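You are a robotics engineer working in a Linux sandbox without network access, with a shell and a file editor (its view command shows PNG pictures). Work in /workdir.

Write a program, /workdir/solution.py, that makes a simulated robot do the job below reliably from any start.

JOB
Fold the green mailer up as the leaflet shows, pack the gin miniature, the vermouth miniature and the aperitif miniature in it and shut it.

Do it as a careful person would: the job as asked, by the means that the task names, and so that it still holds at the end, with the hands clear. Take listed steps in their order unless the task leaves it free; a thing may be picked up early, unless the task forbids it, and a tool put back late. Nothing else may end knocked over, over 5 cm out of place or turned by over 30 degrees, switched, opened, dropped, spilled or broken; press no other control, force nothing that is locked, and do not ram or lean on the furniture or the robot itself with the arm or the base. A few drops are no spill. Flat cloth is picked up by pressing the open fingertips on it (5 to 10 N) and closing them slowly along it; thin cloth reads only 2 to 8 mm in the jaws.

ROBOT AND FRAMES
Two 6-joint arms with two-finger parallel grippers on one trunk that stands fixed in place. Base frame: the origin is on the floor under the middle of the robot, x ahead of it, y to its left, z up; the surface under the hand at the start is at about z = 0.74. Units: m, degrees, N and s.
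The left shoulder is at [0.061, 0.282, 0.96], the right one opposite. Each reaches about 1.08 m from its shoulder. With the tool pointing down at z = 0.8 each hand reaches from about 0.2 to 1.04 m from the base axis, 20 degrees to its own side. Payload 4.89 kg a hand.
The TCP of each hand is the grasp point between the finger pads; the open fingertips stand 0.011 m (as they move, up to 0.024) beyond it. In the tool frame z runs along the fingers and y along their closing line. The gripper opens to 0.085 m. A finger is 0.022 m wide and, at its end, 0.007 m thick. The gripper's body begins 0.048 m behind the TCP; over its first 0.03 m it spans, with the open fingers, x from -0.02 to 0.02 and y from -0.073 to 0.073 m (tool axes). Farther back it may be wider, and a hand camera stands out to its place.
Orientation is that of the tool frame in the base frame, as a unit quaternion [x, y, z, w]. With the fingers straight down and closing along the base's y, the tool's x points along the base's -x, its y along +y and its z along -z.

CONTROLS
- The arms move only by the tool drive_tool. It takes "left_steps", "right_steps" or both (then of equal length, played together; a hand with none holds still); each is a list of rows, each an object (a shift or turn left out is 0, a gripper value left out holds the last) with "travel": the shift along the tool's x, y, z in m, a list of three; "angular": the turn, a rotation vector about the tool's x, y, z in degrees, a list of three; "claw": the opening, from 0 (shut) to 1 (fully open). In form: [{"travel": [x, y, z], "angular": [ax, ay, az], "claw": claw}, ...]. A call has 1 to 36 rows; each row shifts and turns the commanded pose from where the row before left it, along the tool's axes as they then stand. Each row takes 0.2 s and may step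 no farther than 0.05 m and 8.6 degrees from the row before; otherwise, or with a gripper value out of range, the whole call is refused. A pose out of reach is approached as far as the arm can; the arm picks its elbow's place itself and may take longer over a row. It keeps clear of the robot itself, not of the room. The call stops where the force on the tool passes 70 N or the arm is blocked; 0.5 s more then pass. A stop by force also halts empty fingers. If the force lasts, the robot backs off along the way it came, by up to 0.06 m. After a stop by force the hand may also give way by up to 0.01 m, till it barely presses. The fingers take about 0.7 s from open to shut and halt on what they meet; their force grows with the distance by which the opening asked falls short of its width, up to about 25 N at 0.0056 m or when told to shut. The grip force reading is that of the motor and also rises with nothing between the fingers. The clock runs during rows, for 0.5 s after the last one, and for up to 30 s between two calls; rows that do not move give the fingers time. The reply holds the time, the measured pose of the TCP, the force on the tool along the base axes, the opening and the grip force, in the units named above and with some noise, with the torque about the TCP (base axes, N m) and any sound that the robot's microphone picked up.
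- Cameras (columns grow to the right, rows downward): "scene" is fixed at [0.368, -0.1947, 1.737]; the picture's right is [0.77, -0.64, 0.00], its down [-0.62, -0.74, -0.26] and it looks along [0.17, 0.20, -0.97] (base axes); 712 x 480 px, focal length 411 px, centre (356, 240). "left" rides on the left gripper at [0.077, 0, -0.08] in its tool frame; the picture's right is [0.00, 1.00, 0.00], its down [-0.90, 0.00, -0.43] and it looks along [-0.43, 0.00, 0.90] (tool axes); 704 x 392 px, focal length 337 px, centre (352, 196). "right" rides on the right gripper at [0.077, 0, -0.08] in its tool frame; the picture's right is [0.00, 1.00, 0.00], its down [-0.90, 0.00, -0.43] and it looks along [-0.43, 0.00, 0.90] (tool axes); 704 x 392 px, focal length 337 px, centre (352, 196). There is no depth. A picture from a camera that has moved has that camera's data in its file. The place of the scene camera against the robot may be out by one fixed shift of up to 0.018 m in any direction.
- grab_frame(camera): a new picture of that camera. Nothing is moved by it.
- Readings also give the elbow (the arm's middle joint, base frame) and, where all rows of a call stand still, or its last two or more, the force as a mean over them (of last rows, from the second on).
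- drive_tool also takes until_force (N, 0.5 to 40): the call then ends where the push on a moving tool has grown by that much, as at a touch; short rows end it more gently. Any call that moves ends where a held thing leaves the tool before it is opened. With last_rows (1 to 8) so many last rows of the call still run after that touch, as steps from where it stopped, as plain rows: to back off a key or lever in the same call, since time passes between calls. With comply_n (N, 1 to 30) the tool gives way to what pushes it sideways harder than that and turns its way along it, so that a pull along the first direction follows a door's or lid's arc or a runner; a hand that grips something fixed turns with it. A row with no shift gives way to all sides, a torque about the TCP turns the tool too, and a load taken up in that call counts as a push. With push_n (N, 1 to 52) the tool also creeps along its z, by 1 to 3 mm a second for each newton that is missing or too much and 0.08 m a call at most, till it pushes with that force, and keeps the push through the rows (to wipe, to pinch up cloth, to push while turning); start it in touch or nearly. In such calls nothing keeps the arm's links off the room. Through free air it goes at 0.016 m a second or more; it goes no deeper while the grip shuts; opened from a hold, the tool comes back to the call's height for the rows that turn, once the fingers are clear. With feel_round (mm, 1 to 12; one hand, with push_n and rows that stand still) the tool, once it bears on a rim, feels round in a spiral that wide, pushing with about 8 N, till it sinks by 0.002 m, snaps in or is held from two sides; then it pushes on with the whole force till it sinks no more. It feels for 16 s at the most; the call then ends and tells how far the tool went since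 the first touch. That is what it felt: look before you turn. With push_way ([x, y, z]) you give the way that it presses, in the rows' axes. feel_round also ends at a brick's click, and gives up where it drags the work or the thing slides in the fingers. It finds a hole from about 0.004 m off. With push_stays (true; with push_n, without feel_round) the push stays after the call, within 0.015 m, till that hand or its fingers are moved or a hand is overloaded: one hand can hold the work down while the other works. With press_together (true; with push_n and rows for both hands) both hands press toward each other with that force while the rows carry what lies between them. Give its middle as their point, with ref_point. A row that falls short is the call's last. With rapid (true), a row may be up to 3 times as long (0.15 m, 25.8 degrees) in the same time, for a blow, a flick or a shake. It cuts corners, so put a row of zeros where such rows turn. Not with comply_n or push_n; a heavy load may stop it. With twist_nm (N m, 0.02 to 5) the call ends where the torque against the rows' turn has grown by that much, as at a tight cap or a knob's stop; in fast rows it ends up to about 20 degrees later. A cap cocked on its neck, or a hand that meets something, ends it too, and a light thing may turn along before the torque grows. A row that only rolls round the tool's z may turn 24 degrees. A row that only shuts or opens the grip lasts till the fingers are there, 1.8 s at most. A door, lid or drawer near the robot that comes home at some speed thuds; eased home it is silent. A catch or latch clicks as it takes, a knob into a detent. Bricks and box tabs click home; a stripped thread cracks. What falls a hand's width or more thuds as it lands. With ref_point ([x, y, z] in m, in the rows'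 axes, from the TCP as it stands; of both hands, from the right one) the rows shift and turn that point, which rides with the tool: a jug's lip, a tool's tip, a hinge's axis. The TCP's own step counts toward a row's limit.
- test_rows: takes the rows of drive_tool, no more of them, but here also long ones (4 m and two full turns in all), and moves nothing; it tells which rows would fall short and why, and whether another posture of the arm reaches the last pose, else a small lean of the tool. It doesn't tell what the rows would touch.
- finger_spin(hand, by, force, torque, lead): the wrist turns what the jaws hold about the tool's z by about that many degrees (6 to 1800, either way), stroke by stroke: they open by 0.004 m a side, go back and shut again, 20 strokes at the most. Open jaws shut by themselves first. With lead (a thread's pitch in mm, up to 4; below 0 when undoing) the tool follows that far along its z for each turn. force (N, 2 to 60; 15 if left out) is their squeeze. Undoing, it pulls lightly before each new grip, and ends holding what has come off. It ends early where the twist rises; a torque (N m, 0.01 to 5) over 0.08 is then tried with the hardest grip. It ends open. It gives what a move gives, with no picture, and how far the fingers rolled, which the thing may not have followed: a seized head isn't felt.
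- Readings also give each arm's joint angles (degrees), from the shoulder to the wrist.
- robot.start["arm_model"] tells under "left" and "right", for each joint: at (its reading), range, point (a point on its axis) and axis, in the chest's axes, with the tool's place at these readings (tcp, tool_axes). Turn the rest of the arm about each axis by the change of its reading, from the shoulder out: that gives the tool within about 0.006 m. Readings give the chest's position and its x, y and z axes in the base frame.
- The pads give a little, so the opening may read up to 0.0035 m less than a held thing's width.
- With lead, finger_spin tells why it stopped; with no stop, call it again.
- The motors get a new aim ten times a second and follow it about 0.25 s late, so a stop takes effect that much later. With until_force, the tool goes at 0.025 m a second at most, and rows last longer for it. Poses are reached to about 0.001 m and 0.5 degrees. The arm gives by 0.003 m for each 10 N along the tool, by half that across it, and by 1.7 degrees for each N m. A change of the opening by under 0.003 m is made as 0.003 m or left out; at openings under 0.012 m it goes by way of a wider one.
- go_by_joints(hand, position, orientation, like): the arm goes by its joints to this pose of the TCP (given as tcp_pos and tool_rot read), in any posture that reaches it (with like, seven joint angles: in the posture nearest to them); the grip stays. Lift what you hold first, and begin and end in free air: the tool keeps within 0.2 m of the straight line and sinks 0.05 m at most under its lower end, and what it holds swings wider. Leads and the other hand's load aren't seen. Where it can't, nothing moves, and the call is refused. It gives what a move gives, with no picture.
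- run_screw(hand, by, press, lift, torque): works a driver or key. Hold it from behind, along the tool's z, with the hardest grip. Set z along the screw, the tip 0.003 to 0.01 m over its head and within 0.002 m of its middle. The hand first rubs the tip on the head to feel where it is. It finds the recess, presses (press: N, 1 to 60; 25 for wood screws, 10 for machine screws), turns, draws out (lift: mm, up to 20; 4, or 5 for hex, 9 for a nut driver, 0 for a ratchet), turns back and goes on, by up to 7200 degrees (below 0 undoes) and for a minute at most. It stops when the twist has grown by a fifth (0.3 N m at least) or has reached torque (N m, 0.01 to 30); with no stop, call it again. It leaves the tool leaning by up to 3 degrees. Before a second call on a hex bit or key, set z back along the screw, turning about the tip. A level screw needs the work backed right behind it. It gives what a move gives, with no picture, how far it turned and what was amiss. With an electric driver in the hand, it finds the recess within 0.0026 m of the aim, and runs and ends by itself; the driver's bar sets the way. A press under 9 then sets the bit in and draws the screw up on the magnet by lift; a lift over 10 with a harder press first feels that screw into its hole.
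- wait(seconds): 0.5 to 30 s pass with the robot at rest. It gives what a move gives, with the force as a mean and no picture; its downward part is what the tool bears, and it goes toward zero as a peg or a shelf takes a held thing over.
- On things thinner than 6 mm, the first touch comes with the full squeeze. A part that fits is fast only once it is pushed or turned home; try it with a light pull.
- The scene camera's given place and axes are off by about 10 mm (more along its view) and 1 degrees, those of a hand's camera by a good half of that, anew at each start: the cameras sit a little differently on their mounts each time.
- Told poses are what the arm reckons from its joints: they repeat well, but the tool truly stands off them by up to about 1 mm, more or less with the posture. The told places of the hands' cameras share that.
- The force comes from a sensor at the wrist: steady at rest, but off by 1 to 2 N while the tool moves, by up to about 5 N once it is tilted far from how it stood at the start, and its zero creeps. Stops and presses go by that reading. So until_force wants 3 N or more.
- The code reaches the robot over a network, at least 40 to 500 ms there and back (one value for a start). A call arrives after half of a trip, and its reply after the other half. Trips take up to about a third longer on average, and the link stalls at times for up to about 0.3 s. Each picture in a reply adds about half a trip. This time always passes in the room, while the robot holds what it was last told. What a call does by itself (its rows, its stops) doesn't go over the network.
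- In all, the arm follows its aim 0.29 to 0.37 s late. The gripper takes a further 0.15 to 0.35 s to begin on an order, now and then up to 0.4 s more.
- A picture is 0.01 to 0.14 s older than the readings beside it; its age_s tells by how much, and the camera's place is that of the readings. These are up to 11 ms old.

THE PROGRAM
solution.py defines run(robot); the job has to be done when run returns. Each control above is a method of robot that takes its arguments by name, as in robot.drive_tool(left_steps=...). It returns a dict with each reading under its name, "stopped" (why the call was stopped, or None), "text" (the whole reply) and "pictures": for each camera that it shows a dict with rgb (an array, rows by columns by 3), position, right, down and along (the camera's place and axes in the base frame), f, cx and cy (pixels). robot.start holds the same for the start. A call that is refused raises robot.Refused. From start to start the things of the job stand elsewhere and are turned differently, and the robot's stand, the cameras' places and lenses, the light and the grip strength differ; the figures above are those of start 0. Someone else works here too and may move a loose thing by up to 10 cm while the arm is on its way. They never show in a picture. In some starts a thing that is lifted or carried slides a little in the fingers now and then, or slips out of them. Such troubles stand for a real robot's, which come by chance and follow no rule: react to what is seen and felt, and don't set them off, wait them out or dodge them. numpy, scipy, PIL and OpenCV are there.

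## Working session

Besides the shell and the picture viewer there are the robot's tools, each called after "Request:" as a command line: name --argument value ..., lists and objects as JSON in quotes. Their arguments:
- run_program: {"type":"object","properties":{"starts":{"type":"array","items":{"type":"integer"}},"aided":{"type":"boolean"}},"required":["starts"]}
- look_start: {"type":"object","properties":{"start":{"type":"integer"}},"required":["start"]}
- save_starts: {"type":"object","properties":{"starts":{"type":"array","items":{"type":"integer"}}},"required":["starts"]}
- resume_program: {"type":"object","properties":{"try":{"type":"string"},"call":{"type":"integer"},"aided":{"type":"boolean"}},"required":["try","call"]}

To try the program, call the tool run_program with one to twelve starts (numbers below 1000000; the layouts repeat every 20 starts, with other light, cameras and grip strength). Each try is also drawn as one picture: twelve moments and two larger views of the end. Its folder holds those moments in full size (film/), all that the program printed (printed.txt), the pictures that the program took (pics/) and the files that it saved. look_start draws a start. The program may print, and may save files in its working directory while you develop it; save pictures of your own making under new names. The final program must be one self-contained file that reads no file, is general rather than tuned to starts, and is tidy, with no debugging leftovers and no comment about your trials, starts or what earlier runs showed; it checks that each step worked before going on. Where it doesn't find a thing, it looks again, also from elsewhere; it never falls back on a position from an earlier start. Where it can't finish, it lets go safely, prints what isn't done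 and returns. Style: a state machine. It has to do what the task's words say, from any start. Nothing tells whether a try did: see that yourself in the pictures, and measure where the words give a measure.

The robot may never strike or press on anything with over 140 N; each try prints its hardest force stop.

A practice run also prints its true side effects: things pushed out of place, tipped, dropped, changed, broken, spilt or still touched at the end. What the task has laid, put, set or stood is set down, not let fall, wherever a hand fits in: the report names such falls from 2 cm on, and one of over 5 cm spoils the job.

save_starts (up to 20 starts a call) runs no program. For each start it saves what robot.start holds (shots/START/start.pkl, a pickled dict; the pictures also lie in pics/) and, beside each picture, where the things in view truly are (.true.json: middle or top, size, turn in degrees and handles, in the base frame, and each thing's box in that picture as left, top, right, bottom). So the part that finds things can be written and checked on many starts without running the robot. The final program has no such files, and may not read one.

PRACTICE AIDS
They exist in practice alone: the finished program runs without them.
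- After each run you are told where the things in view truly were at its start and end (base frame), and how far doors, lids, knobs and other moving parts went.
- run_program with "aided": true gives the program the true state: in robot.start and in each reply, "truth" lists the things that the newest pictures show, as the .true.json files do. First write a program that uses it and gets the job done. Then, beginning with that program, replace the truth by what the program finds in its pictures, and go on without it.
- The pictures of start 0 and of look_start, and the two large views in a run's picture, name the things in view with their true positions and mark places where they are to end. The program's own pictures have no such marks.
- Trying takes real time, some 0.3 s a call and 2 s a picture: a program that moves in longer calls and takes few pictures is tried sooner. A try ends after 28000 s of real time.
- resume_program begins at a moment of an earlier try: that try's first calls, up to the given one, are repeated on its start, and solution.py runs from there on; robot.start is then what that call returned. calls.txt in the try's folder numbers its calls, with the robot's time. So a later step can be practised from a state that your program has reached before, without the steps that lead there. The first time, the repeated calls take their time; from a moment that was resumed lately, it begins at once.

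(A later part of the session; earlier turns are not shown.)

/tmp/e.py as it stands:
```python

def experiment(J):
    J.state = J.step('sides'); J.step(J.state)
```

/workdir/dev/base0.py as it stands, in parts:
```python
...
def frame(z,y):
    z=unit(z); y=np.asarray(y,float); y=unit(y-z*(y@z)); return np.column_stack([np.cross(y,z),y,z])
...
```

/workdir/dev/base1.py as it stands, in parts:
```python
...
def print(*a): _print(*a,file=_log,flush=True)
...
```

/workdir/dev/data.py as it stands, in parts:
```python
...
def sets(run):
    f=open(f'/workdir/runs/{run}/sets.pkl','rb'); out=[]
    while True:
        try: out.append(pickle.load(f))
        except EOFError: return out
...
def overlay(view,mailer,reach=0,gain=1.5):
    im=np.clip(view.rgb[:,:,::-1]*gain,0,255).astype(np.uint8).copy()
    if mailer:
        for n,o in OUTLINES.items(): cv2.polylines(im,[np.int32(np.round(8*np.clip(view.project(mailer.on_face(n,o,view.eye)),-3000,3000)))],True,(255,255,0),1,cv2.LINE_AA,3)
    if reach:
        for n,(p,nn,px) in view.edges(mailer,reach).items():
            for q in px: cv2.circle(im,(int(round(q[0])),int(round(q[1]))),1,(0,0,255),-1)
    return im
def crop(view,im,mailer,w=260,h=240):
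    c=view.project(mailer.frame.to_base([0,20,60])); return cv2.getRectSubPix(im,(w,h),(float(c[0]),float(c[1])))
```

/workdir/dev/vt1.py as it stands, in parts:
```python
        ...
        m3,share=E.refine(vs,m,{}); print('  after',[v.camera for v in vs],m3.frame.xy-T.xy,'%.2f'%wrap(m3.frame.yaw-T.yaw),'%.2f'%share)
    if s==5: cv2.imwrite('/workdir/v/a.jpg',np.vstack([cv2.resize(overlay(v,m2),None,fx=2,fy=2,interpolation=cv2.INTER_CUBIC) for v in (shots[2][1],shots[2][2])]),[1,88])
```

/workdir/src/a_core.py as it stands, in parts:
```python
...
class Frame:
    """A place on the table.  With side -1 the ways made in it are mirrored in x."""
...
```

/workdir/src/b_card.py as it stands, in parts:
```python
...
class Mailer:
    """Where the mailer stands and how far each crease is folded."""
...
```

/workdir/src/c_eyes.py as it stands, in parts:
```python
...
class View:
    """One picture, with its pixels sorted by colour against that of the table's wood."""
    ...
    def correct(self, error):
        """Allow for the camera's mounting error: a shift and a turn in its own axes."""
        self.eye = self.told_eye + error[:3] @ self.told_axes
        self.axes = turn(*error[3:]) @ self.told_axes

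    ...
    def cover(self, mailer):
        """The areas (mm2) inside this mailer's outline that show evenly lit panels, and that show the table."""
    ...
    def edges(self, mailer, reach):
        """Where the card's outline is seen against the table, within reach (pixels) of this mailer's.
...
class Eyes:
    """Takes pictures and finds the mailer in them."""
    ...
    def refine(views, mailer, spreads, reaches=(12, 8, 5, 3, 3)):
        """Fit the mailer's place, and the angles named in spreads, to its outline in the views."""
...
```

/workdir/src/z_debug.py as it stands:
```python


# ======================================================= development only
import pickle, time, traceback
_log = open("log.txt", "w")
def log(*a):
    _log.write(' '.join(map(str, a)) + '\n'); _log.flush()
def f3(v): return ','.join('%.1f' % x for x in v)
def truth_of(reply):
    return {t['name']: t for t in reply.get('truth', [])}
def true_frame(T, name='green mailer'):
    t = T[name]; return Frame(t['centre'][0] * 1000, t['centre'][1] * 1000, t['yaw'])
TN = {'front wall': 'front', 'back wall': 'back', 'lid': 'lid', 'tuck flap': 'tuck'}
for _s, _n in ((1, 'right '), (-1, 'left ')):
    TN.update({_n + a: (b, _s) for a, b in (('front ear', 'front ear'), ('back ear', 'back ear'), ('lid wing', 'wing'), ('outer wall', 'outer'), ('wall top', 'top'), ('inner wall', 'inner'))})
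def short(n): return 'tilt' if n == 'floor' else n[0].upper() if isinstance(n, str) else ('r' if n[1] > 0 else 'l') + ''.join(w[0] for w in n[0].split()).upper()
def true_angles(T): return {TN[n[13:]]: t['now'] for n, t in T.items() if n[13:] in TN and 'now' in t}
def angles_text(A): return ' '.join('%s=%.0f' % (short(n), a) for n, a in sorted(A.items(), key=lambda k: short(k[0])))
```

```bash
cd /workdir && dev/L; dev/mk -e /tmp/e.py 080_start32 191
```

```text
  #179 rolled r 84.2,24.0,23.5 F -1.1,0.1,1.4 w55 | l -45.4,-6.2,4.3 F -2.2,-4.3,21.9 B=87 rBE=89 rFE=89 rI=49 rO=89 rT=98 
  #181 pinch r 82.9,24.0,16.5 F -1.7,-0.4,-0.8 w36 | l -45.4,-6.1,4.4 F -2.1,-3.4,15.4 rI=60 
  #182 pinch r 82.8,23.6,16.3 F -3.1,-0.8,-0.1 w28 | l -45.3,-6.3,4.4 F -1.4,-3.5,15.5 rI=71 rO=90 rT=91 
  #183 pinch r 84.6,23.7,16.8 F -3.3,-1.6,-1.7 w25 | l -45.0,-6.1,4.5 F -0.7,-2.7,15.3 rI=77 rT=88 
  #185 pinch r 86.5,25.4,19.5 F 1.3,-2.7,-0.4 w21 | l -45.0,-6.0,4.5 F -0.5,1.5,15.8 rI=87 rT=81 
  #186 pinch r 88.0,25.5,20.4 F -1.1,-0.5,-0.9 w18 | l -45.0,-6.0,4.5 F -0.4,1.7,15.6 rI=96 rT=76 
  #187 pinched r 89.9,25.6,20.8 F -3.4,-1.9,-1.5 w14 | l -44.9,-6.1,4.5 F 0.2,1.7,15.4 rI=104 rT=71 
  #188 pinched r 91.3,25.9,21.6 F 2.1,-0.4,-2.4 w9 | l -45.2,-5.9,4.4 F -1.2,1.3,15.7 rI=110 
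  #189 pinched r 91.3,26.2,21.2 F 3.8,-1.9,15.8 w9 | l -45.2,-6.0,4.4 F -0.7,2.2,14.6  
  #190 pinched r 90.5,25.4,11.1 F -1.7,-2.7,21.6 w12 | l -45.2,-6.0,4.5 F -0.6,2.7,15.0 rI=91 rT=90 heard: click, click
  #191 pinched r 90.4,25.4,19.6 F -0.8,-1.0,-0.4 w60 | l -45.2,-6.0,4.5 F -1.0,1.5,15.3  heard: click, click
#197 sides 536,3,-88 rI=90 rO=89 rT=89 || err -1.7,1.4,-0.1   heard: click, click
```

Request:
resume_program --try "080_start32" --call 191 --aided true

```text
start 32: the program ran to its end; ended at 511 s after 26 calls; force stops 1, the hardest at 70 N; side effects: none; picture: runs/083_start32/film.png
truly, at the start (base frame, m): green mailer middle [0.477, 0.023, 0.742], turned -103.0 degrees; gin miniature middle [0.665, 0.218, 0.75], turned -118.0 degrees; green mailer inside top [0.481, 0.022, 0.743], turned -103.0 degrees; vermouth miniature middle [0.55, 0.343, 0.75], turned -86.0 degrees; aperitif miniature middle [0.662, -0.169, 0.752], turned -109.0 degrees; green mailer right back ear middle [0.539, -0.111, 0.742], turned to -0.0 degrees (shut 90.0, open 0.0); green mailer right lid wing middle [0.63, -0.122, 0.741], turned to -0.0 degrees (shut 90.0, open 0.0); green mailer right wall top middle [0.44, -0.135, 0.742], turned to -0.0 degrees (shut 90.0, open 0.0); green mailer right outer wall middle [0.449, -0.1, 0.742], turned to -0.0 degrees (shut 90.0, open 0.0); green mailer right inner wall middle [0.433, -0.17, 0.742], turned to -0.0 degrees (shut 90.0, open 0.0); green mailer left inner wall middle [0.521, 0.215, 0.742], turned to -0.0 degrees (shut 90.0, open 0.0); green mailer back wall middle [0.566, 0.002, 0.742], turned to 0.0 degrees (shut 90.0, open 0.0); green mailer lid middle [0.654, -0.018, 0.742], turned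 to -0.0 degrees (shut 90.0, open 0.0); green mailer left wall top middle [0.513, 0.18, 0.742], turned to -0.0 degrees (shut 90.0, open 0.0); green mailer left back ear middle [0.591, 0.116, 0.742], turned to -0.0 degrees (shut 90.0, open 0.0); copper tray middle [0.545, 0.545, 0.751], turned -90.0 degrees
truly, at the end (base frame, m): green mailer middle [0.531, -0.017, 0.741], turned -94.0 degrees; gin miniature middle [0.731, 0.26, 0.75], turned 90.0 degrees; green mailer inside top [0.535, -0.017, 0.743], turned -94.0 degrees; vermouth miniature middle [0.55, 0.343, 0.75], turned -86.0 degrees; aperitif miniature middle [0.674, -0.26, 0.75], turned -90.0 degrees; green mailer right lid wing middle [0.586, -0.127, 0.864], turned to 0.1 degrees (shut 90.0, open 0.0); green mailer left lid wing middle [0.601, 0.085, 0.864], turned to 0.0 degrees (shut 90.0, open 0.0); green mailer right wall top middle [0.525, -0.107, 0.807], turned to 89.0 degrees (shut 90.0, open 0.0); green mailer left inner wall middle [0.544, 0.18, 0.742], turned to -0.0 degrees (shut 90.0, open 0.0); green mailer left wall top middle [0.542, 0.145, 0.742], turned to 0.1 degrees (shut 90.0, open 0.0); green mailer right outer wall middle [0.525, -0.11, 0.774], turned to 89.6 degrees (shut 90.0, open 0.0); green mailer right back ear middle [0.559, -0.109, 0.774], turned to 89.5 degrees (shut 90.0, open 0.0); green mailer left front ear middle [0.503, 0.078, 0.774], turned to 84.1 degrees (shut 90.0, open 0.0); green mailer right inner wall middle [0.525, -0.103, 0.775], turned to 90.3 degrees (shut 90.0, open 0.0); green mailer left back ear middle [0.572, 0.075, 0.774], turned to 79.2 degrees (shut 90.0, open 0.0); green mailer right front ear middle [0.491, -0.105, 0.774], turned to 89.5 degrees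 (shut 90.0, open 0.0)
truly, parts that move: green mailer right back ear turns from 90 (shut) to 0 (open) degrees: -0 at the start, -0 to 90 on the way, 89.5 at the end; green mailer right lid wing turns from 90 (shut) to 0 (open) degrees: -0 at the start, -0 to 0.1 on the way, 0.1 at the end; green mailer right wall top turns from 90 (shut) to 0 (open) degrees: -0 at the start, -0 to 98.7 on the way, 89 at the end; green mailer right outer wall turns from 90 (shut) to 0 (open) degrees: -0 at the start, -0 to 90.4 on the way, 89.6 at the end; green mailer right inner wall turns from 90 (shut) to 0 (open) degrees: -0 at the start, -0 to 109.7 on the way, 90.3 at the end; green mailer left inner wall turns from 90 (shut) to 0 (open) degrees: -0 at the start, -0 to -0 on the way, -0 at the end; green mailer back wall turns from 90 (shut) to 0 (open) degrees: 0 at the start, 0 to 87.6 on the way, 87.6 at the end; green mailer lid turns from 90 (shut) to 0 (open) degrees: -0 at the start, -0 to 2 on the way, 1.3 at the end
```

```bash
cd /workdir && dev/L
```

```text
  #198 astride r 109.0,-1.2,56.9 F 0.3,-0.1,0.2 w56 | l -43.7,-6.8,4.6 F -2.1,-4.4,18.2 rI=40 rO=54 rT=70 
  #199 raised r 68.6,24.7,58.9 F 0.7,-0.9,-0.7 w56 | l -43.6,-6.6,4.6 F -2.1,-4.0,17.8 rBE=90 rFE=90 rO=90 
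  #200 rolled r 77.4,24.4,25.0 F -0.6,-1.0,1.2 w45 | l -43.6,-6.5,4.6 F -2.2,-3.7,18.1 rI=56 rT=90 
  #202 pinch r 81.2,25.3,18.0 F -0.8,-1.1,-0.8 w35 | l -43.6,-6.5,4.8 F -1.1,-0.4,9.3 rI=61 rT=96 
  #203 pinch r 81.7,24.9,18.1 F 3.4,-1.1,0.5 w28 | l -44.0,-6.6,4.8 F -2.6,-0.8,9.5 rI=68 rT=93 
  #204 pinch r 82.6,24.8,18.9 F -0.3,-0.5,-0.9 w26 | l -44.0,-6.7,5.0 F -2.3,-0.7,9.9 rI=72 rT=91 
  #205 pinch r 84.4,24.6,19.6 F -0.1,-0.4,-1.5 w23 | l -43.9,-6.6,5.0 F -2.1,-0.9,9.8 rI=82 rT=85 
  #206 pinch r 87.0,25.1,20.2 F -0.6,-0.6,-2.2 w18 | l -43.6,-6.4,4.9 F -0.9,-0.3,9.3 rI=94 rT=76 
  #207 pinched r 88.9,24.8,21.3 F -1.4,0.0,-2.5 w14 | l -43.5,-6.5,5.0 F -0.4,-0.7,9.8 rI=104 rT=71 
  #208 pinched r 90.4,24.6,21.3 F 2.2,0.5,-2.7 w9 | l -44.2,-6.7,4.9 F -2.8,-0.4,8.9 rI=110 
  #209 pinched r 90.3,25.3,20.3 F 4.6,0.7,12.5 w9 | l -44.4,-6.3,4.5 F -3.6,-0.6,9.6  
  #210 pinched r 89.1,23.7,11.3 F -4.3,-3.8,21.4 w12 | l -44.4,-6.3,4.5 F -2.8,0.4,8.7 rI=90 rT=89 heard: click, click
  #211 pinched r 89.2,23.9,19.6 F -0.5,-1.1,-0.6 w60 | l -44.3,-6.3,4.5 F -3.1,-0.0,9.4  heard: click, click
#217 sides 532,-16,-94 rI=75 rO=88 rT=101 || err -1.2,0.8,0.4   heard: click, click
```

```bash
cd /workdir
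cat > dev/SS <<'E'
#!/bin/bash
# setbacks and ends of a batch
n=$(ls /workdir/runs | tail -1 | cut -c1-3); n=${1:-$n}; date
for d in /workdir/runs/${n}_*; do echo "== $(basename $d)"; grep -E 'Setback|POOR|DEFEAT|CRASH|END|->' $d/log.txt | cut -c1-170; done
E
chmod +x dev/SS; dev/mk
```

```text
(no output)
```

Request:
run_program --starts '[21,36,37,38,39,28]' --aided true

```text
start 21: the program ran to its end; ended at 867 s after 365 calls; force stops 1, the hardest at 70 N; side effects: none; picture: runs/084_start21/film.png
truly, at the start (base frame, m): green mailer middle [0.494, 0.161, 0.742], turned -133.0 degrees; gin miniature middle [0.379, 0.333, 0.75], turned 76.0 degrees; green mailer inside top [0.497, 0.158, 0.743], turned -133.0 degrees; vermouth miniature middle [0.711, 0.367, 0.75], turned 73.0 degrees; aperitif miniature middle [0.414, -0.3, 0.75], turned 115.0 degrees; green mailer tuck flap middle [0.688, -0.023, 0.741], turned to 0.0 degrees (shut 90.0, open 0.0); green mailer right lid wing middle [0.553, -0.041, 0.742], turned to -0.0 degrees (shut 90.0, open 0.0); mailer leaflet middle [0.869, -0.07, 0.873], turned -93.0 degrees; green mailer lid middle [0.626, 0.036, 0.742], turned to -0.0 degrees (shut 90.0, open 0.0); copper tray middle [0.495, 0.545, 0.751], turned -90.0 degrees; green mailer left front ear middle [0.508, 0.308, 0.742], turned to -0.0 degrees (shut 90.0, open 0.0); green mailer right back ear middle [0.479, 0.015, 0.742], turned to -0.0 degrees (shut 90.0, open 0.0); green mailer back wall middle [0.56, 0.098, 0.742], turned to 0.0 degrees (shut 90.0, open 0.0); green mailer left lid wing middle [0.699, 0.113, 0.742], turned to -0.0 degrees (shut 90.0, open 0.0); green mailer front wall middle [0.428, 0.224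, 0.742], turned to -0.0 degrees (shut 90.0, open 0.0); green mailer left wall top middle [0.605, 0.279, 0.742], turned to -0.0 degrees (shut 90.0, open 0.0)
truly, at the end (base frame, m): green mailer right wall top middle [0.461, -0.087, 0.807], turned to 88.5 degrees (shut 90.0, open 0.0); green mailer left wall top middle [0.458, 0.093, 0.806], turned to 91.8 degrees (shut 90.0, open 0.0); green mailer right outer wall middle [0.461, -0.09, 0.774], turned to 89.6 degrees (shut 90.0, open 0.0); green mailer left outer wall middle [0.458, 0.097, 0.774], turned to 89.6 degrees (shut 90.0, open 0.0); green mailer right lid wing middle [0.462, -0.078, 0.78], turned to 90.9 degrees (shut 90.0, open 0.0); green mailer right inner wall middle [0.461, -0.083, 0.775], turned to 90.8 degrees (shut 90.0, open 0.0); green mailer left lid wing middle [0.459, 0.085, 0.78], turned to 91.3 degrees (shut 90.0, open 0.0); green mailer left inner wall middle [0.458, 0.09, 0.774], turned to 87.6 degrees (shut 90.0, open 0.0); green mailer lid middle [0.46, 0.003, 0.804], turned to 91.5 degrees (shut 90.0, open 0.0); green mailer back wall middle [0.518, 0.004, 0.774], turned to 90.8 degrees (shut 90.0, open 0.0); green mailer front wall middle [0.4, 0.002, 0.774], turned to 89.5 degrees (shut 90.0, open 0.0); copper tray middle [0.495, 0.545, 0.751], turned -90.0 degrees
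truly, parts that move: green mailer tuck flap turns from 90 (shut) to 0 (open) degrees: 0 at the start, 0 to 108.9 on the way, 88.1 at the end; green mailer right lid wing turns from 90 (shut) to 0 (open) degrees: -0 at the start, -0 to 172 on the way, 90.9 at the end; green mailer lid turns from 90 (shut) to 0 (open) degrees: -0 at the start, -4.6 to 91.5 on the way, 91.5 at the end; green mailer left front ear turns from 90 (shut) to 0 (open) degrees: -0 at the start, -43.7 to 160.5 on the way, 89.5 at the end; green mailer right back ear turns from 90 (shut) to 0 (open) degrees: -0 at the start, -27.8 to 161.4 on the way, 89.5 at the end; green mailer back wall turns from 90 (shut) to 0 (open) degrees: 0 at the start, 0 to 147.9 on the way, 90.8 at the end; green mailer left lid wing turns from 90 (shut) to 0 (open) degrees: -0 at the start, -0 to 172 on the way, 91.3 at the end; green mailer front wall turns from 90 (shut) to 0 (open) degrees: -0 at the start, -0.1 to 152.3 on the way, 89.5 at the end

start 36: the program ran to its end; ended at 804 s after 350 calls; force stops 0; side effects: none; picture: runs/084_start36/film.png
truly, at the start (base frame, m): green mailer middle [0.505, 0.068, 0.742], turned -112.0 degrees; gin miniature middle [0.45, 0.285, 0.751], turned -3.0 degrees; green mailer inside top [0.508, 0.066, 0.743], turned -112.0 degrees; vermouth miniature middle [0.657, 0.264, 0.752], turned 49.0 degrees; aperitif miniature middle [0.463, -0.349, 0.75], turned 128.0 degrees; green mailer right lid wing middle [0.632, -0.1, 0.741], turned to 0.0 degrees (shut 90.0, open 0.0); green mailer right back ear middle [0.544, -0.074, 0.741], turned to 0.0 degrees (shut 90.0, open 0.0); green mailer right inner wall middle [0.429, -0.114, 0.742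], turned to -0.0 degrees (shut 90.0, open 0.0); green mailer left inner wall middle [0.58, 0.25, 0.742], turned to -0.0 degrees (shut 90.0, open 0.0); green mailer right wall top middle [0.443, -0.082, 0.742], turned to -0.0 degrees (shut 90.0, open 0.0); green mailer right outer wall middle [0.457, -0.049, 0.742], turned to -0.0 degrees (shut 90.0, open 0.0); green mailer left wall top middle [0.567, 0.217, 0.742], turned to -0.0 degrees (shut 90.0, open 0.0); green mailer lid middle [0.672, -0.002, 0.741], turned to 0.0 degrees (shut 90.0, open 0.0); copper tray middle [0.545, 0.495, 0.751], turned -90.0 degrees; green mailer back wall middle [0.589, 0.033, 0.741], turned to 0.0 degrees (shut 90.0, open 0.0); green mailer tuck flap middle [0.752, -0.035, 0.741], turned to 0.0 degrees (shut 90.0, open 0.0)
truly, at the end (base frame, m): green mailer right wall top middle [0.515, -0.087, 0.806], turned to 90.8 degrees (shut 90.0, open 0.0); green mailer left wall top middle [0.509, 0.093, 0.807], turned to 89.2 degrees (shut 90.0, open 0.0); green mailer right outer wall middle [0.515, -0.091, 0.774], turned to 89.6 degrees (shut 90.0, open 0.0); green mailer right lid wing middle [0.516, -0.078, 0.78], turned to 93.6 degrees (shut 90.0, open 0.0); green mailer right inner wall middle [0.515, -0.083, 0.774], turned to 88.6 degrees (shut 90.0, open 0.0); green mailer left outer wall middle [0.509, 0.096, 0.774], turned to 89.6 degrees (shut 90.0, open 0.0); green mailer left lid wing middle [0.511, 0.085, 0.78], turned to 89.1 degrees (shut 90.0, open 0.0); green mailer left inner wall middle [0.509, 0.089, 0.775], turned to 90.2 degrees (shut 90.0, open 0.0); green mailer lid middle [0.513, 0.003, 0.804], turned to 91.5 degrees (shut 90.0, open 0.0); green mailer front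 wall middle [0.453, 0.001, 0.774], turned to 89.6 degrees (shut 90.0, open 0.0); green mailer back wall middle [0.571, 0.005, 0.774], turned to 90.8 degrees (shut 90.0, open 0.0); copper tray middle [0.545, 0.495, 0.751], turned -90.0 degrees; mailer leaflet middle [0.932, -0.131, 0.873], turned -86.0 degrees
truly, parts that move: green mailer right lid wing turns from 90 (shut) to 0 (open) degrees: 0 at the start, 0 to 172 on the way, 93.6 at the end; green mailer right back ear turns from 90 (shut) to 0 (open) degrees: 0 at the start, -27.8 to 158.9 on the way, 89.5 at the end; green mailer right inner wall turns from 90 (shut) to 0 (open) degrees: -0 at the start, -0 to 98.5 on the way, 88.6 at the end; green mailer left inner wall turns from 90 (shut) to 0 (open) degrees: -0 at the start, -0 to 110.8 on the way, 90.2 at the end; green mailer right wall top turns from 90 (shut) to 0 (open) degrees: -0 at the start, -0 to 99 on the way, 90.8 at the end; green mailer right outer wall turns from 90 (shut) to 0 (open) degrees: -0 at the start, -0 to 90.3 on the way, 89.6 at the end; green mailer left wall top turns from 90 (shut) to 0 (open) degrees: -0 at the start, -0 to 99.1 on the way, 89.2 at the end; green mailer lid turns from 90 (shut) to 0 (open) degrees: 0 at the start, -4.2 to 91.5 on the way, 91.5 at the end

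start 37: the program ran to its end; ended at 936 s after 375 calls; force stops 0; side effects: none; picture: runs/084_start37/film.png
truly, at the start (base frame, m): green mailer middle [0.594, 0.06, 0.742], turned -174.0 degrees; gin miniature middle [0.496, 0.287, 0.75], turned -162.0 degrees; green mailer inside top [0.595, 0.056, 0.743], turned -174.0 degrees; vermouth miniature middle [0.722, 0.263, 0.75], turned -20.0 degrees; aperitif miniature middle [0.59, -0.358, 0.75], turned 117.0 degrees; copper tray middle [0.595, 0.495, 0.751], turned -90.0 degrees; green mailer left front ear middle [0.702, 0.161, 0.742], turned to -0.0 degrees (shut 90.0, open 0.0); green mailer front wall middle [0.586, 0.15, 0.742], turned to -0.0 degrees (shut 90.0, open 0.0); green mailer right lid wing middle [0.506, -0.132, 0.742], turned to -0.0 degrees (shut 90.0, open 0.0); green mailer tuck flap middle [0.62, -0.207, 0.741], turned to 0.0 degrees (shut 90.0, open 0.0); green mailer lid middle [0.612, -0.121, 0.742], turned to 0.0 degrees (shut 90.0, open 0.0); green mailer right back ear middle [0.487, -0.041, 0.742], turned to -0.0 degrees (shut 90.0, open 0.0); green mailer right front ear middle [0.47, 0.138, 0.742], turned to -0.0 degrees (shut 90.0, open 0.0); green mailer left outer wall middle [0.72, 0.072, 0.742], turned to -0.0 degrees (shut 90.0, open 0.0); green mailer back wall middle [0.603, -0.032, 0.742], turned to -0.0 degrees (shut 90.0, open 0.0); green mailer left wall top middle [0.756, 0.075, 0.742], turned to -0.0 degrees (shut 90.0, open 0.0)
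truly, at the end (base frame, m): green mailer middle [0.558, 0.001, 0.741], turned -89.0 degrees; green mailer right wall top middle [0.559, -0.09, 0.807], turned to 85.5 degrees (shut 90.0, open 0.0); green mailer left wall top middle [0.557, 0.091, 0.807], turned to 88.9 degrees (shut 90.0, open 0.0); green mailer right outer wall middle [0.559, -0.093, 0.774], turned to 89.6 degrees (shut 90.0, open 0.0); green mailer left outer wall middle [0.557, 0.094, 0.774], turned to 89.6 degrees (shut 90.0, open 0.0); green mailer right lid wing middle [0.56, -0.081, 0.78], turned to 91.6 degrees (shut 90.0, open 0.0); green mailer right inner wall middle [0.559, -0.086, 0.775], turned to 93.9 degrees (shut 90.0, open 0.0); green mailer left lid wing middle [0.558, 0.083, 0.78], turned to 89.3 degrees (shut 90.0, open 0.0); green mailer left inner wall middle [0.557, 0.087, 0.775], turned to 90.5 degrees (shut 90.0, open 0.0); green mailer lid middle [0.558, 0.001, 0.804], turned to 91.5 degrees (shut 90.0, open 0.0); green mailer front wall middle [0.499, 0.0, 0.774], turned to 89.6 degrees (shut 90.0, open 0.0); green mailer back wall middle [0.616, 0.001, 0.774], turned to 90.8 degrees (shut 90.0, open 0.0); copper tray middle [0.595, 0.495, 0.751], turned -90.0 degrees
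truly, parts that move: green mailer left front ear turns from 90 (shut) to 0 (open) degrees: -0 at the start, -34.7 to 164.2 on the way, 89.5 at the end; green mailer front wall turns from 90 (shut) to 0 (open) degrees: -0 at the start, -0 to 150 on the way, 89.6 at the end; green mailer right lid wing turns from 90 (shut) to 0 (open) degrees: -0 at the start, -0 to 172 on the way, 91.6 at the end; green mailer tuck flap turns from 90 (shut) to 0 (open) degrees: 0 at the start, 0 to 110.9 on the way, 88.1 at the end; green mailer lid turns from 90 (shut) to 0 (open) degrees: 0 at the start, -4.2 to 91.5 on the way, 91.5 at the end; green mailer right back ear turns from 90 (shut) to 0 (open) degrees: -0 at the start, -27.8 to 158.7 on the way, 89.5 at the end; green mailer right front ear turns from 90 (shut) to 0 (open) degrees: -0 at the start, -34.7 to 165.4 on the way, 89.5 at the end; green mailer left outer wall turns from 90 (shut) to 0 (open) degrees: -0 at the start, -0.1 to 90.3 on the way, 89.6 at the end

start 38: the program ran to its end; ended at 840 s after 360 calls; force stops 0; side effects: none; picture: runs/084_start38/film.png
truly, at the start (base frame, m): green mailer middle [0.483, 0.129, 0.742], turned -86.0 degrees; gin miniature middle [0.546, 0.378, 0.751], turned -4.0 degrees; green mailer inside top [0.487, 0.129, 0.743], turned -86.0 degrees; vermouth miniature middle [0.776, 0.342, 0.75], turned 134.0 degrees; aperitif miniature middle [0.743, -0.201, 0.75], turned -143.0 degrees; copper tray middle [0.595, 0.595, 0.751], turned -90.0 degrees; green mailer right inner wall middle [0.496, -0.067, 0.742], turned to -0.0 degrees (shut 90.0, open 0.0); green mailer right wall top middle [0.494, -0.032, 0.742], turned to -0.0 degrees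 (shut 90.0, open 0.0); green mailer right outer wall middle [0.492, 0.003, 0.742], turned to -0.0 degrees (shut 90.0, open 0.0); green mailer right back ear middle [0.581, 0.019, 0.741], turned to 0.0 degrees (shut 90.0, open 0.0); green mailer left inner wall middle [0.471, 0.326, 0.742], turned to 0.0 degrees (shut 90.0, open 0.0); green mailer right front ear middle [0.401, 0.007, 0.742], turned to -0.0 degrees (shut 90.0, open 0.0); green mailer right lid wing middle [0.672, 0.035, 0.742], turned to 0.0 degrees (shut 90.0, open 0.0); green mailer left wall top middle [0.473, 0.291, 0.742], turned to -0.0 degrees (shut 90.0, open 0.0); green mailer left back ear middle [0.566, 0.251, 0.741], turned to 0.0 degrees (shut 90.0, open 0.0); green mailer left outer wall middle [0.475, 0.255, 0.742], turned to -0.0 degrees (shut 90.0, open 0.0)
truly, at the end (base frame, m): green mailer right wall top middle [0.562, -0.091, 0.807], turned to 88.4 degrees (shut 90.0, open 0.0); green mailer left wall top middle [0.553, 0.089, 0.807], turned to 89.2 degrees (shut 90.0, open 0.0); green mailer right outer wall middle [0.563, -0.095, 0.774], turned to 89.6 degrees (shut 90.0, open 0.0); green mailer left outer wall middle [0.553, 0.092, 0.774], turned to 89.6 degrees (shut 90.0, open 0.0); green mailer right lid wing middle [0.563, -0.083, 0.78], turned to 90.9 degrees (shut 90.0, open 0.0); green mailer right inner wall middle [0.562, -0.087, 0.775], turned to 91.0 degrees (shut 90.0, open 0.0); green mailer left lid wing middle [0.555, 0.08, 0.78], turned to 91.2 degrees (shut 90.0, open 0.0); green mailer left inner wall middle [0.553, 0.085, 0.775], turned to 90.1 degrees (shut 90.0, open 0.0); green mailer lid middle [0.558, -0.001, 0.804], turned to 91.5 degrees (shut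 90.0, open 0.0); green mailer front wall middle [0.499, -0.004, 0.774], turned to 89.6 degrees (shut 90.0, open 0.0); green mailer back wall middle [0.616, 0.002, 0.774], turned to 90.8 degrees (shut 90.0, open 0.0); copper tray middle [0.595, 0.595, 0.751], turned -90.0 degrees
truly, parts that move: green mailer right inner wall turns from 90 (shut) to 0 (open) degrees: -0 at the start, -0 to 110 on the way, 91 at the end; green mailer right wall top turns from 90 (shut) to 0 (open) degrees: -0 at the start, -0.1 to 90.1 on the way, 88.4 at the end; green mailer right outer wall turns from 90 (shut) to 0 (open) degrees: -0 at the start, -0 to 90.1 on the way, 89.6 at the end; green mailer right back ear turns from 90 (shut) to 0 (open) degrees: 0 at the start, -26.4 to 158.3 on the way, 89.5 at the end; green mailer left inner wall turns from 90 (shut) to 0 (open) degrees: 0 at the start, 0 to 109.8 on the way, 90.1 at the end; green mailer right front ear turns from 90 (shut) to 0 (open) degrees: -0 at the start, -27.8 to 162.1 on the way, 89.5 at the end; green mailer right lid wing turns from 90 (shut) to 0 (open) degrees: 0 at the start, 0 to 172 on the way, 90.9 at the end; green mailer left wall top turns from 90 (shut) to 0 (open) degrees: -0 at the start, -0 to 99.4 on the way, 89.2 at the end

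start 39: the program ran to its end; ended at 1069 s after 395 calls; force stops 0; side effects: none; picture: runs/084_start39/film.png
truly, at the start (base frame, m): green mailer middle [0.513, 0.14, 0.742], turned -64.0 degrees; gin miniature middle [0.525, 0.401, 0.75], turned -73.0 degrees; green mailer inside top [0.516, 0.142, 0.743], turned -64.0 degrees; vermouth miniature middle [0.66, 0.349, 0.753], turned 33.0 degrees; aperitif miniature middle [0.433, -0.21, 0.75], turned -48.0 degrees; green mailer left inner wall middle [0.428, 0.318, 0.742], turned to -0.0 degrees (shut 90.0, open 0.0); green mailer left back ear middle [0.544, 0.284, 0.742], turned to 0.0 degrees (shut 90.0, open 0.0); green mailer right inner wall middle [0.598, -0.038, 0.742], turned to -0.0 degrees (shut 90.0, open 0.0); green mailer left wall top middle [0.443, 0.286, 0.742], turned to -0.0 degrees (shut 90.0, open 0.0); green mailer right wall top middle [0.583, -0.006, 0.742], turned to -0.0 degrees (shut 90.0, open 0.0); green mailer left lid wing middle [0.631, 0.314, 0.741], turned to -0.0 degrees (shut 90.0, open 0.0); green mailer right front ear middle [0.481, -0.004, 0.742], turned to -0.0 degrees (shut 90.0, open 0.0); green mailer right outer wall middle [0.567, 0.026, 0.742], turned to -0.0 degrees (shut 90.0, open 0.0); green mailer left outer wall middle [0.458, 0.254, 0.742], turned to 0.0 degrees (shut 90.0, open 0.0); copper tray middle [0.545, 0.645, 0.751], turned -90.0 degrees; green mailer right back ear middle [0.644, 0.074, 0.742], turned to -0.0 degrees (shut 90.0, open 0.0)
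truly, at the end (base frame, m): green mailer right wall top middle [0.527, -0.055, 0.807], turned to 90.2 degrees (shut 90.0, open 0.0); green mailer left wall top middle [0.52, 0.126, 0.807], turned to 87.3 degrees (shut 90.0, open 0.0); green mailer right outer wall middle [0.527, -0.058, 0.774], turned to 89.6 degrees (shut 90.0, open 0.0); green mailer left outer wall middle [0.519, 0.129, 0.774], turned to 89.6 degrees (shut 90.0, open 0.0); green mailer right lid wing middle [0.528, -0.046, 0.78], turned to 90.4 degrees (shut 90.0, open 0.0); green mailer left lid wing middle [0.521, 0.117, 0.78], turned to 91.4 degrees (shut 90.0, open 0.0); green mailer right inner wall middle [0.527, -0.051, 0.774], turned to 89.2 degrees (shut 90.0, open 0.0); green mailer left inner wall middle [0.52, 0.122, 0.775], turned to 92.0 degrees (shut 90.0, open 0.0); green mailer lid middle [0.524, 0.036, 0.804], turned to 91.5 degrees (shut 90.0, open 0.0); green mailer back wall middle [0.582, 0.038, 0.774], turned to 90.8 degrees (shut 90.0, open 0.0); green mailer front wall middle [0.464, 0.033, 0.774], turned to 89.6 degrees (shut 90.0, open 0.0); copper tray middle [0.545, 0.645, 0.751], turned -90.0 degrees
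truly, parts that move: green mailer left inner wall turns from 90 (shut) to 0 (open) degrees: -0 at the start, -0 to 107.6 on the way, 92 at the end; green mailer left back ear turns from 90 (shut) to 0 (open) degrees: 0 at the start, -27.8 to 157.9 on the way, 89.5 at the end; green mailer right inner wall turns from 90 (shut) to 0 (open) degrees: -0 at the start, -0 to 110.3 on the way, 89.2 at the end; green mailer left wall top turns from 90 (shut) to 0 (open) degrees: -0 at the start, -0 to 98.3 on the way, 87.3 at the end; green mailer right wall top turns from 90 (shut) to 0 (open) degrees: -0 at the start, -0 to 99.4 on the way, 90.2 at the end; green mailer left lid wing turns from 90 (shut) to 0 (open) degrees: -0 at the start, -0 to 171.4 on the way, 91.4 at the end; green mailer right front ear turns from 90 (shut) to 0 (open) degrees: -0 at the start, -27.1 to 166.4 on the way, 89.5 at the end; green mailer right outer wall turns from 90 (shut) to 0 (open) degrees: -0 at the start, -0 to 90.3 on the way, 89.6 at the end

start 28: the program ran to its end; ended at 823 s after 336 calls; force stops 0; side effects: none; picture: runs/084_start28/film.png
truly, at the start (base frame, m): green mailer middle [0.54, 0.035, 0.742], turned -128.0 degrees; gin miniature middle [0.664, 0.4, 0.75], turned -123.0 degrees; green mailer inside top [0.543, 0.033, 0.743], turned -128.0 degrees; vermouth miniature middle [0.772, 0.398, 0.75], turned 171.0 degrees; aperitif miniature middle [0.623, -0.275, 0.75], turned -122.0 degrees; copper tray middle [0.595, 0.595, 0.751], turned -90.0 degrees; green mailer left front ear middle [0.541, 0.182, 0.742], turned to -0.0 degrees (shut 90.0, open 0.0); green mailer right back ear middle [0.539, -0.112, 0.742], turned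 to -0.0 degrees (shut 90.0, open 0.0); green mailer left inner wall middle [0.662, 0.19, 0.742], turned to -0.0 degrees (shut 90.0, open 0.0); green mailer back wall middle [0.612, -0.022, 0.742], turned to -0.1 degrees (shut 90.0, open 0.0); green mailer right outer wall middle [0.462, -0.064, 0.742], turned to -0.0 degrees (shut 90.0, open 0.0); green mailer right lid wing middle [0.617, -0.161, 0.742], turned to -0.0 degrees (shut 90.0, open 0.0); green mailer left wall top middle [0.64, 0.162, 0.742], turned to -0.0 degrees (shut 90.0, open 0.0); green mailer right wall top middle [0.44, -0.092, 0.742], turned to -0.0 degrees (shut 90.0, open 0.0); green mailer lid middle [0.682, -0.077, 0.742], turned to 0.0 degrees (shut 90.0, open 0.0); green mailer right inner wall middle [0.418, -0.119, 0.742], turned to -0.0 degrees (shut 90.0, open 0.0)
truly, at the end (base frame, m): green mailer right wall top middle [0.562, -0.09, 0.807], turned to 89.6 degrees (shut 90.0, open 0.0); green mailer left wall top middle [0.558, 0.091, 0.807], turned to 90.0 degrees (shut 90.0, open 0.0); green mailer right outer wall middle [0.562, -0.093, 0.774], turned to 89.6 degrees (shut 90.0, open 0.0); green mailer left outer wall middle [0.558, 0.094, 0.774], turned to 89.6 degrees (shut 90.0, open 0.0); green mailer right lid wing middle [0.563, -0.082, 0.78], turned to 89.4 degrees (shut 90.0, open 0.0); green mailer right inner wall middle [0.562, -0.086, 0.775], turned to 89.8 degrees (shut 90.0, open 0.0); green mailer left lid wing middle [0.559, 0.082, 0.78], turned to 91.0 degrees (shut 90.0, open 0.0); green mailer left inner wall middle [0.558, 0.087, 0.775], turned to 89.4 degrees (shut 90.0, open 0.0); green mailer lid middle [0.561, 0.001, 0.804], turned to 91.5 degrees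 (shut 90.0, open 0.0); green mailer back wall middle [0.618, 0.002, 0.774], turned to 90.8 degrees (shut 90.0, open 0.0); green mailer front wall middle [0.501, -0.001, 0.774], turned to 89.6 degrees (shut 90.0, open 0.0); green mailer tuck flap middle [0.504, -0.001, 0.773], turned to 88.1 degrees (shut 90.0, open 0.0); copper tray middle [0.595, 0.595, 0.751], turned -90.0 degrees
truly, parts that move: green mailer left front ear turns from 90 (shut) to 0 (open) degrees: -0 at the start, -28 to 165.6 on the way, 89.5 at the end; green mailer right back ear turns from 90 (shut) to 0 (open) degrees: -0 at the start, -27.8 to 157.3 on the way, 89.5 at the end; green mailer left inner wall turns from 90 (shut) to 0 (open) degrees: -0 at the start, -0 to 99.6 on the way, 89.4 at the end; green mailer back wall turns from 90 (shut) to 0 (open) degrees: -0.1 at the start, -0.1 to 148.1 on the way, 90.8 at the end; green mailer right outer wall turns from 90 (shut) to 0 (open) degrees: -0 at the start, -0 to 90.4 on the way, 89.6 at the end; green mailer right lid wing turns from 90 (shut) to 0 (open) degrees: -0 at the start, -0 to 169.7 on the way, 89.4 at the end; green mailer left wall top turns from 90 (shut) to 0 (open) degrees: -0 at the start, -0 to 99.4 on the way, 90 at the end; green mailer right wall top turns from 90 (shut) to 0 (open) degrees: -0 at the start, -0 to 98 on the way, 89.6 at the end
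```

```bash
cd /workdir && dev/SS
```

```text
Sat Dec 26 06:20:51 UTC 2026
== 084_start21
Setback while standing the walls upright: stopped in row 2 (left hand): the force on the tool passed its limit at 70 N (the readings are from after the stop); the command
END done t=866 {'stand the walls upright': 2}
== 084_start28
END done t=822 {}
== 084_start36
END done t=803 {}
== 084_start37
Setback while packing the miniatures: stopped in row 6 (left hand): the held thing left the tool; the commanded pose is now the measured one
END done t=935 {'pack the vermouth miniature': 2}
== 084_start38
Setback while packing the miniatures: the gin miniature is not where it was
END done t=838 {'pack the gin miniature': 2}
== 084_start39
Setback while shutting the lid: the mailer is not where it was
END done t=1067 {'roll the right side in': 2, 'shut the lid': 2}
```

```bash
cd /workdir && grep -B2 -A7 Setback runs/084_start21/log.txt | cut -c1-170; echo; grep -B3 -A8 Setback runs/084_start37/log.txt | cut -c1-170; echo;  grep -B1 -A2 Setback runs/084_start39/log.txt | cut -c1-170; grep -A22 -m1 ' rolled' runs/084_start39/log.txt | cut -c1-170
```

```text
  #74 front r 31.6,-136.2,80.0 F 0.4,0.8,-0.5 | l -0.3,0.2,10.2 F -0.6,-4.4,28.5 F=46 
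#83 walls 456,1,-90 B=37 F=46 || err -0.4,1.6,0.1 B=37  
Setback while standing the walls upright: stopped in row 2 (left hand): the force on the tool passed its limit at 70 N (the readings are from after the stop); the command
  #87 at r 201.0,-0.6,259.8 F 0.0,0.0,0.1 | l -149.5,-0.9,9.9 F -0.1,-2.2,1.7  
#95 upright 455,2,-90  || err -1.2,2.4,0.1   
  #105 back r -20.3,18.2,32.8 F 0.0,1.3,10.2 | l -148.4,0.8,8.9 F 2.1,-5.7,31.2 B=148 L=2 T=2 lBE=-28 rBE=-28 
  #110 front r -25.8,-22.5,26.7 F 0.7,-1.6,9.6 | l -148.9,2.0,8.9 F -0.4,-3.6,29.7 B=86 F=152 lBE=-12 lFE=-44 rFE=-44 
#117 upright 459,4,-89 B=87 F=91 lBE=-13 lFE=-22 rBE=-13 rFE=-22 || err -0.4,2.2,0.3 F=90 lFE=-21 rBE=-12 rFE=-21  
  #123 ear r 50.8,36.6,15.7 F 0.7,-0.0,-0.1 | l -45.1,-7.7,5.8 F -2.4,-5.3,29.6 B=78 F=88 rBE=161 
  #126 ear r 50.9,-34.4,12.8 F 1.1,1.3,0.0 | l -45.2,-7.5,5.8 F -2.1,-4.5,29.5 F=85 rBE=88 rFE=162 

  #266 stowed l 0.4,4.7,114.9 F 1.3,0.1,-1.4 w50 | r -290.2,-20.6,199.7 F 0.3,-1.0,-0.8  
#271 pack 560,2,-87  || err -0.2,-0.3,-0.5  g 51,4,13/-179 
    gin in 52,2/-179
Setback while packing the miniatures: stopped in row 6 (left hand): the held thing left the tool; the commanded pose is now the measured one
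  #278 at l 287.9,195.3,93.9 F 1.0,-0.3,-1.1 w34 | r -289.8,-20.2,200.4 F 0.6,-0.7,-0.7  
#287 pack 560,2,-86  || err -0.2,-0.3,-0.5  g 52,4,13/-180 
  #296 picked vermouth l 286.5,192.3,95.1 F 1.3,-0.4,-1.5 w44 | r -289.7,-20.7,199.5 F 1.1,-0.7,-0.5  
  #298 carried l 22.0,15.1,86.2 F 1.3,-0.1,-1.4 w44 | r -289.9,-20.7,199.5 F 0.9,-1.1,-0.5  
  #300 down l 22.2,15.8,11.0 F 1.2,-0.1,-0.7 w44 | r -289.8,-20.6,199.5 F 0.7,-1.1,-0.4  
  #304 stowed l 0.4,5.5,115.5 F 1.3,0.3,-0.7 w50 | r -289.8,-20.7,199.5 F 0.7,-1.1,-0.4 F=89 
#309 pack 560,2,-87  || err -0.1,-0.3,-0.5  g 51,4,13/-179 v -51,4,13/180 
    vermouth in -50,2/-179

#360 wings 526,35,-87 lW=86 || err 0.9,0.1,0.2 L=-1 lW=92 rW=90  
Setback while shutting the lid: the mailer is not where it was
  #362 at r 150.6,-119.6,130.7 F 1.4,-1.1,-0.7 | l -19.8,100.4,270.2 F 0.8,-0.0,-0.9  
#369 lid 526,35,-87 T=4 || err 0.6,-0.4,0.0   
  #179 rolled r 84.0,23.3,24.7 F 2.6,-0.4,-0.5 w56 | l -44.8,-7.9,3.0 F -0.5,-3.8,19.5 rO=4 
  #181 pinch r 83.0,23.6,17.4 F 2.8,-1.1,-0.4 w36 | l -44.8,-7.8,3.2 F -0.1,-2.5,10.9  
  #182 pinch r 83.1,23.9,17.0 F 2.7,-0.8,-0.5 w28 | l -44.8,-7.8,3.2 F -0.1,-2.3,10.9  
  #183 pinch r 85.5,23.5,18.2 F 1.9,-0.6,-0.6 w24 | l -44.8,-7.8,3.2 F 0.2,-2.5,11.1  
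  #184 pinch r 87.6,23.6,19.3 F 1.3,-0.4,-1.3 w20 | l -44.8,-7.8,3.2 F 0.0,-2.2,11.0  
  #185 pinch r 89.5,23.4,20.5 F 1.8,0.3,-0.7 w16 | l -44.8,-7.8,3.2 F 0.0,-2.1,10.9  
  #186 pinched r 91.5,23.0,21.6 F 1.8,0.2,-1.0 w12 | l -44.8,-7.7,3.2 F 0.1,-2.2,11.0  
  #187 pinched r 91.5,23.6,22.1 F 2.0,1.1,-1.0 w3 | l -45.0,-8.0,3.3 F -1.1,-2.5,11.5 rBE=90 
  #188 pinched r 91.2,22.5,18.6 F 3.0,-4.9,8.5 w3 | l -45.1,-7.9,3.2 F -0.8,-1.8,10.7 B=92 
  #189 pinched r 92.4,23.4,8.1 F 4.1,-2.5,13.2 w12 | l -45.1,-7.8,3.2 F -0.8,-1.5,10.8 B=88 rBE=86 rO=0 
  #190 pinched r 91.6,23.3,21.0 F 1.5,-0.2,-1.3 w12 | l -45.0,-7.8,3.2 F -0.7,-1.9,11.2 rO=3 
  #191 pinched r 91.5,22.9,21.5 F 1.1,0.2,-1.4 w3 | l -45.0,-7.7,3.2 F -0.7,-2.0,11.4 rBE=90 
  #192 pinched r 91.2,22.2,17.9 F 3.2,-5.2,15.4 w3 | l -44.5,-7.6,3.2 F -0.1,-0.7,10.1 B=92 rFE=91 
  #193 pinched r 92.4,22.5,8.5 F 0.8,-4.2,13.9 w12 | l -44.5,-7.4,3.2 F 0.1,-0.3,10.1 B=88 rBE=86 rFE=89 rO=0 
  #194 pinched r 91.6,22.5,20.9 F 1.8,-0.3,-1.9 w12 | l -44.6,-7.4,3.1 F -0.2,-0.7,10.8 rO=3 
  #195 pinched r 91.4,22.4,21.6 F 2.2,1.7,-0.7 w3 | l -44.4,-7.3,3.2 F 0.1,-0.9,10.8 rBE=90 rFE=90 
  #196 pinched r 91.1,22.0,17.7 F 4.2,-5.8,22.5 w3 | l -44.4,-7.2,3.2 F 0.4,0.5,9.6 B=92 
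  #197 pinched r 92.3,22.0,8.4 F 0.6,-3.4,13.9 w12 | l -44.6,-7.1,3.3 F 0.3,0.4,9.4 B=88 rBE=86 rO=0 
  #198 pinched r 91.9,22.8,18.5 F 1.3,-0.6,-0.4 w60 | l -44.6,-7.1,3.3 F 0.6,-0.1,10.2 rFE=89 rO=4 
#204 sides 522,37,-87 rO=4 || err -0.9,-1.4,0.1   
  #212 rolled r 83.6,21.7,23.8 F 0.8,1.3,2.0 w56 | l -44.7,-8.0,2.9 F 0.2,-3.6,19.2 rBE=90 rI=47 rO=90 rT=99 
  #214 pinch r 82.5,21.8,16.0 F 0.4,-0.4,0.0 w36 | l -44.7,-7.9,3.2 F 0.5,-2.1,10.8 rI=59 
  #215 pinch r 82.6,21.7,15.8 F 0.2,0.1,0.2 w30 | l -44.5,-7.9,3.2 F 1.0,-2.2,10.8 rI=63 rT=97 
```

```bash
cd /workdir && grep -B9 -m1 ' rolled' runs/084_start39/log.txt | cut -c1-170; grep -h -A1 ' left [rl]' runs/08[04]_*/log.txt | grep sides | cut -d' ' -f4-20 | cut -c1-70 | tr '\n' ';'; cat > /tmp/t.py <<'E'
exec(open('/workdir/dev/data.py').read())
x=[x for x in sets('084_start39') if x['tag']=='confirm'][0]
v=View('scene',x['pics']['scene'],x['wood']); v.correct(x['errors']['scene'])
m=Mailer(Frame(*x['frame']),x['angles']); seen,share=Eyes.refine([v],m,{}); print(); print(seen.frame.xy-m.frame.xy, seen.frame.yaw-m.frame.yaw, share, v.cover(m), v.cover(seen), sum(len(e[0]) for e in v.edges(m,5).values()))
cv2.imwrite('/workdir/v/a.jpg',cv2.resize(np.hstack([crop(v,overlay(v,m,8),m),crop(v,overlay(v,seen,3),m)]),None,fx=2,fy=2))
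E
python3 /tmp/t.py
```

```text
  #159 bear 4.7 missing -0.3 r 239.4,-2.0,0.1 F 10.1,-1.2,3.5 | l -44.3,-7.8,2.9 F -0.7,-3.9,20.0  
  #160 lifted 8.9 r 239.1,-2.1,8.4 F 9.5,-0.6,-0.8 | l -44.4,-7.7,2.9 F -1.0,-3.7,20.1 rO=2 
  #161 lifted 5.8 r 238.5,-2.2,14.6 F 6.4,-2.2,0.0 | l -44.4,-7.7,2.9 F -1.2,-3.7,20.0 rI=4 rT=4 
  #162 lifted 6.5 r 234.8,-2.2,28.9 F 6.6,0.6,1.4 | l -44.5,-7.6,2.9 F -1.1,-3.5,20.2 rI=10 rT=10 
  #163 first r 234.7,-2.3,28.9 F 6.0,0.3,1.2 | l -44.5,-7.6,2.9 F -1.2,-3.4,19.8  
  #164 let go r 243.5,-2.9,0.6 F 0.7,-0.9,0.3 | l -44.5,-7.5,3.0 F -1.0,-3.3,20.0 rI=1 rO=0 rT=1 
  #165 second r 191.1,-2.4,80.0 F 2.0,-0.6,0.2 | l -44.6,-7.4,3.0 F -1.1,-3.1,19.6 rI=15 rO=13 rT=45 
  #166 left r 257.0,-2.9,109.4 F 0.4,-0.2,-0.3 | l -44.4,-7.7,2.9 F -1.3,-2.9,19.6 rI=2 
#171 sides 519,38,-88 rI=3 rT=18 || err -0.6,-1.6,-0.5 rT=19  
  #179 rolled r 84.0,23.3,24.7 F 2.6,-0.4,-0.5 w56 | l -44.8,-7.9,3.0 F -0.5,-3.8,19.5 rO=4 
rI=3 rT=18 || err 1.7,-1.4,0.0 rT=19  ;lI=3 lT=18 || err 1.1,-1.5,-0.0 lO=1 lT=18  ;rI=9 rT=10 || err 1.0,-0.3,-0.1 rT=18  ;lT=18 || err 0.2,-0.7,0.3 lO=1 lT=17  ;rI=3 rT=18 || err -1.0,1.1,-0.6 rT=18  ;lI=3 lT=19 || err -2.1,1.1,0.5 lT=18  ;rT=16 || err -0.3,0.5,0.1 rT=17  ;lI=11 lT=12 || err -1.3,1.5,0.1 lT=19  ;rI=3 rT=16 || err -1.4,0.6,0.7 rO=0 rT=17  ;lI=3 lT=18 || err -1.0,0.8,0.3 lT=18  ;rI=8 rT=9 || err 1.3,-0.6,0.0 rT=18  ;lI=11 lT=12 || err -0.2,-1.0,-0.2 lO=0 lT=17  ;rI=3 rT=17 || err -1.0,1.9,0.1 rO=0 rT=18  ;lI=10 lT=11 || err -1.0,2.6,0.6 lT=18  ;rI=3 rT=17 || err 0.6,-0.1,-0.1 rT=19  ;lI=3 lT=19 || err -0.8,-0.6,0.4 lT=18  ;rT=15 || err -0.9,-0.6,-0.5 rO=-0 rT=18  ;lI=3 lT=18 || err -1.6,-0.6,-0.2 lT=18  ;rT=16 || err 0.4,-0.0,-0.4 rT=18  ;lI=4 lT=19 || err -0.4,-0.6,0.2 lT=19  ;rI=11 rT=11 || err 0.9,1.1,0.2 rT=19  ;lI=11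 lT=12 || err -1.1,0.9,0.2 lT=18  ;rI=3 rT=18 || err -0.6,-1.6,-0.5 rT=19  ;lI=3 lT=19 rO=87 || err -1.6,-0.9,0.2 lT=18  ;
[5.4 0.4] -1.3476646478942058 0.7278481012658228 [17568.1  2900.1] [17518.7  2903.7] 158
```

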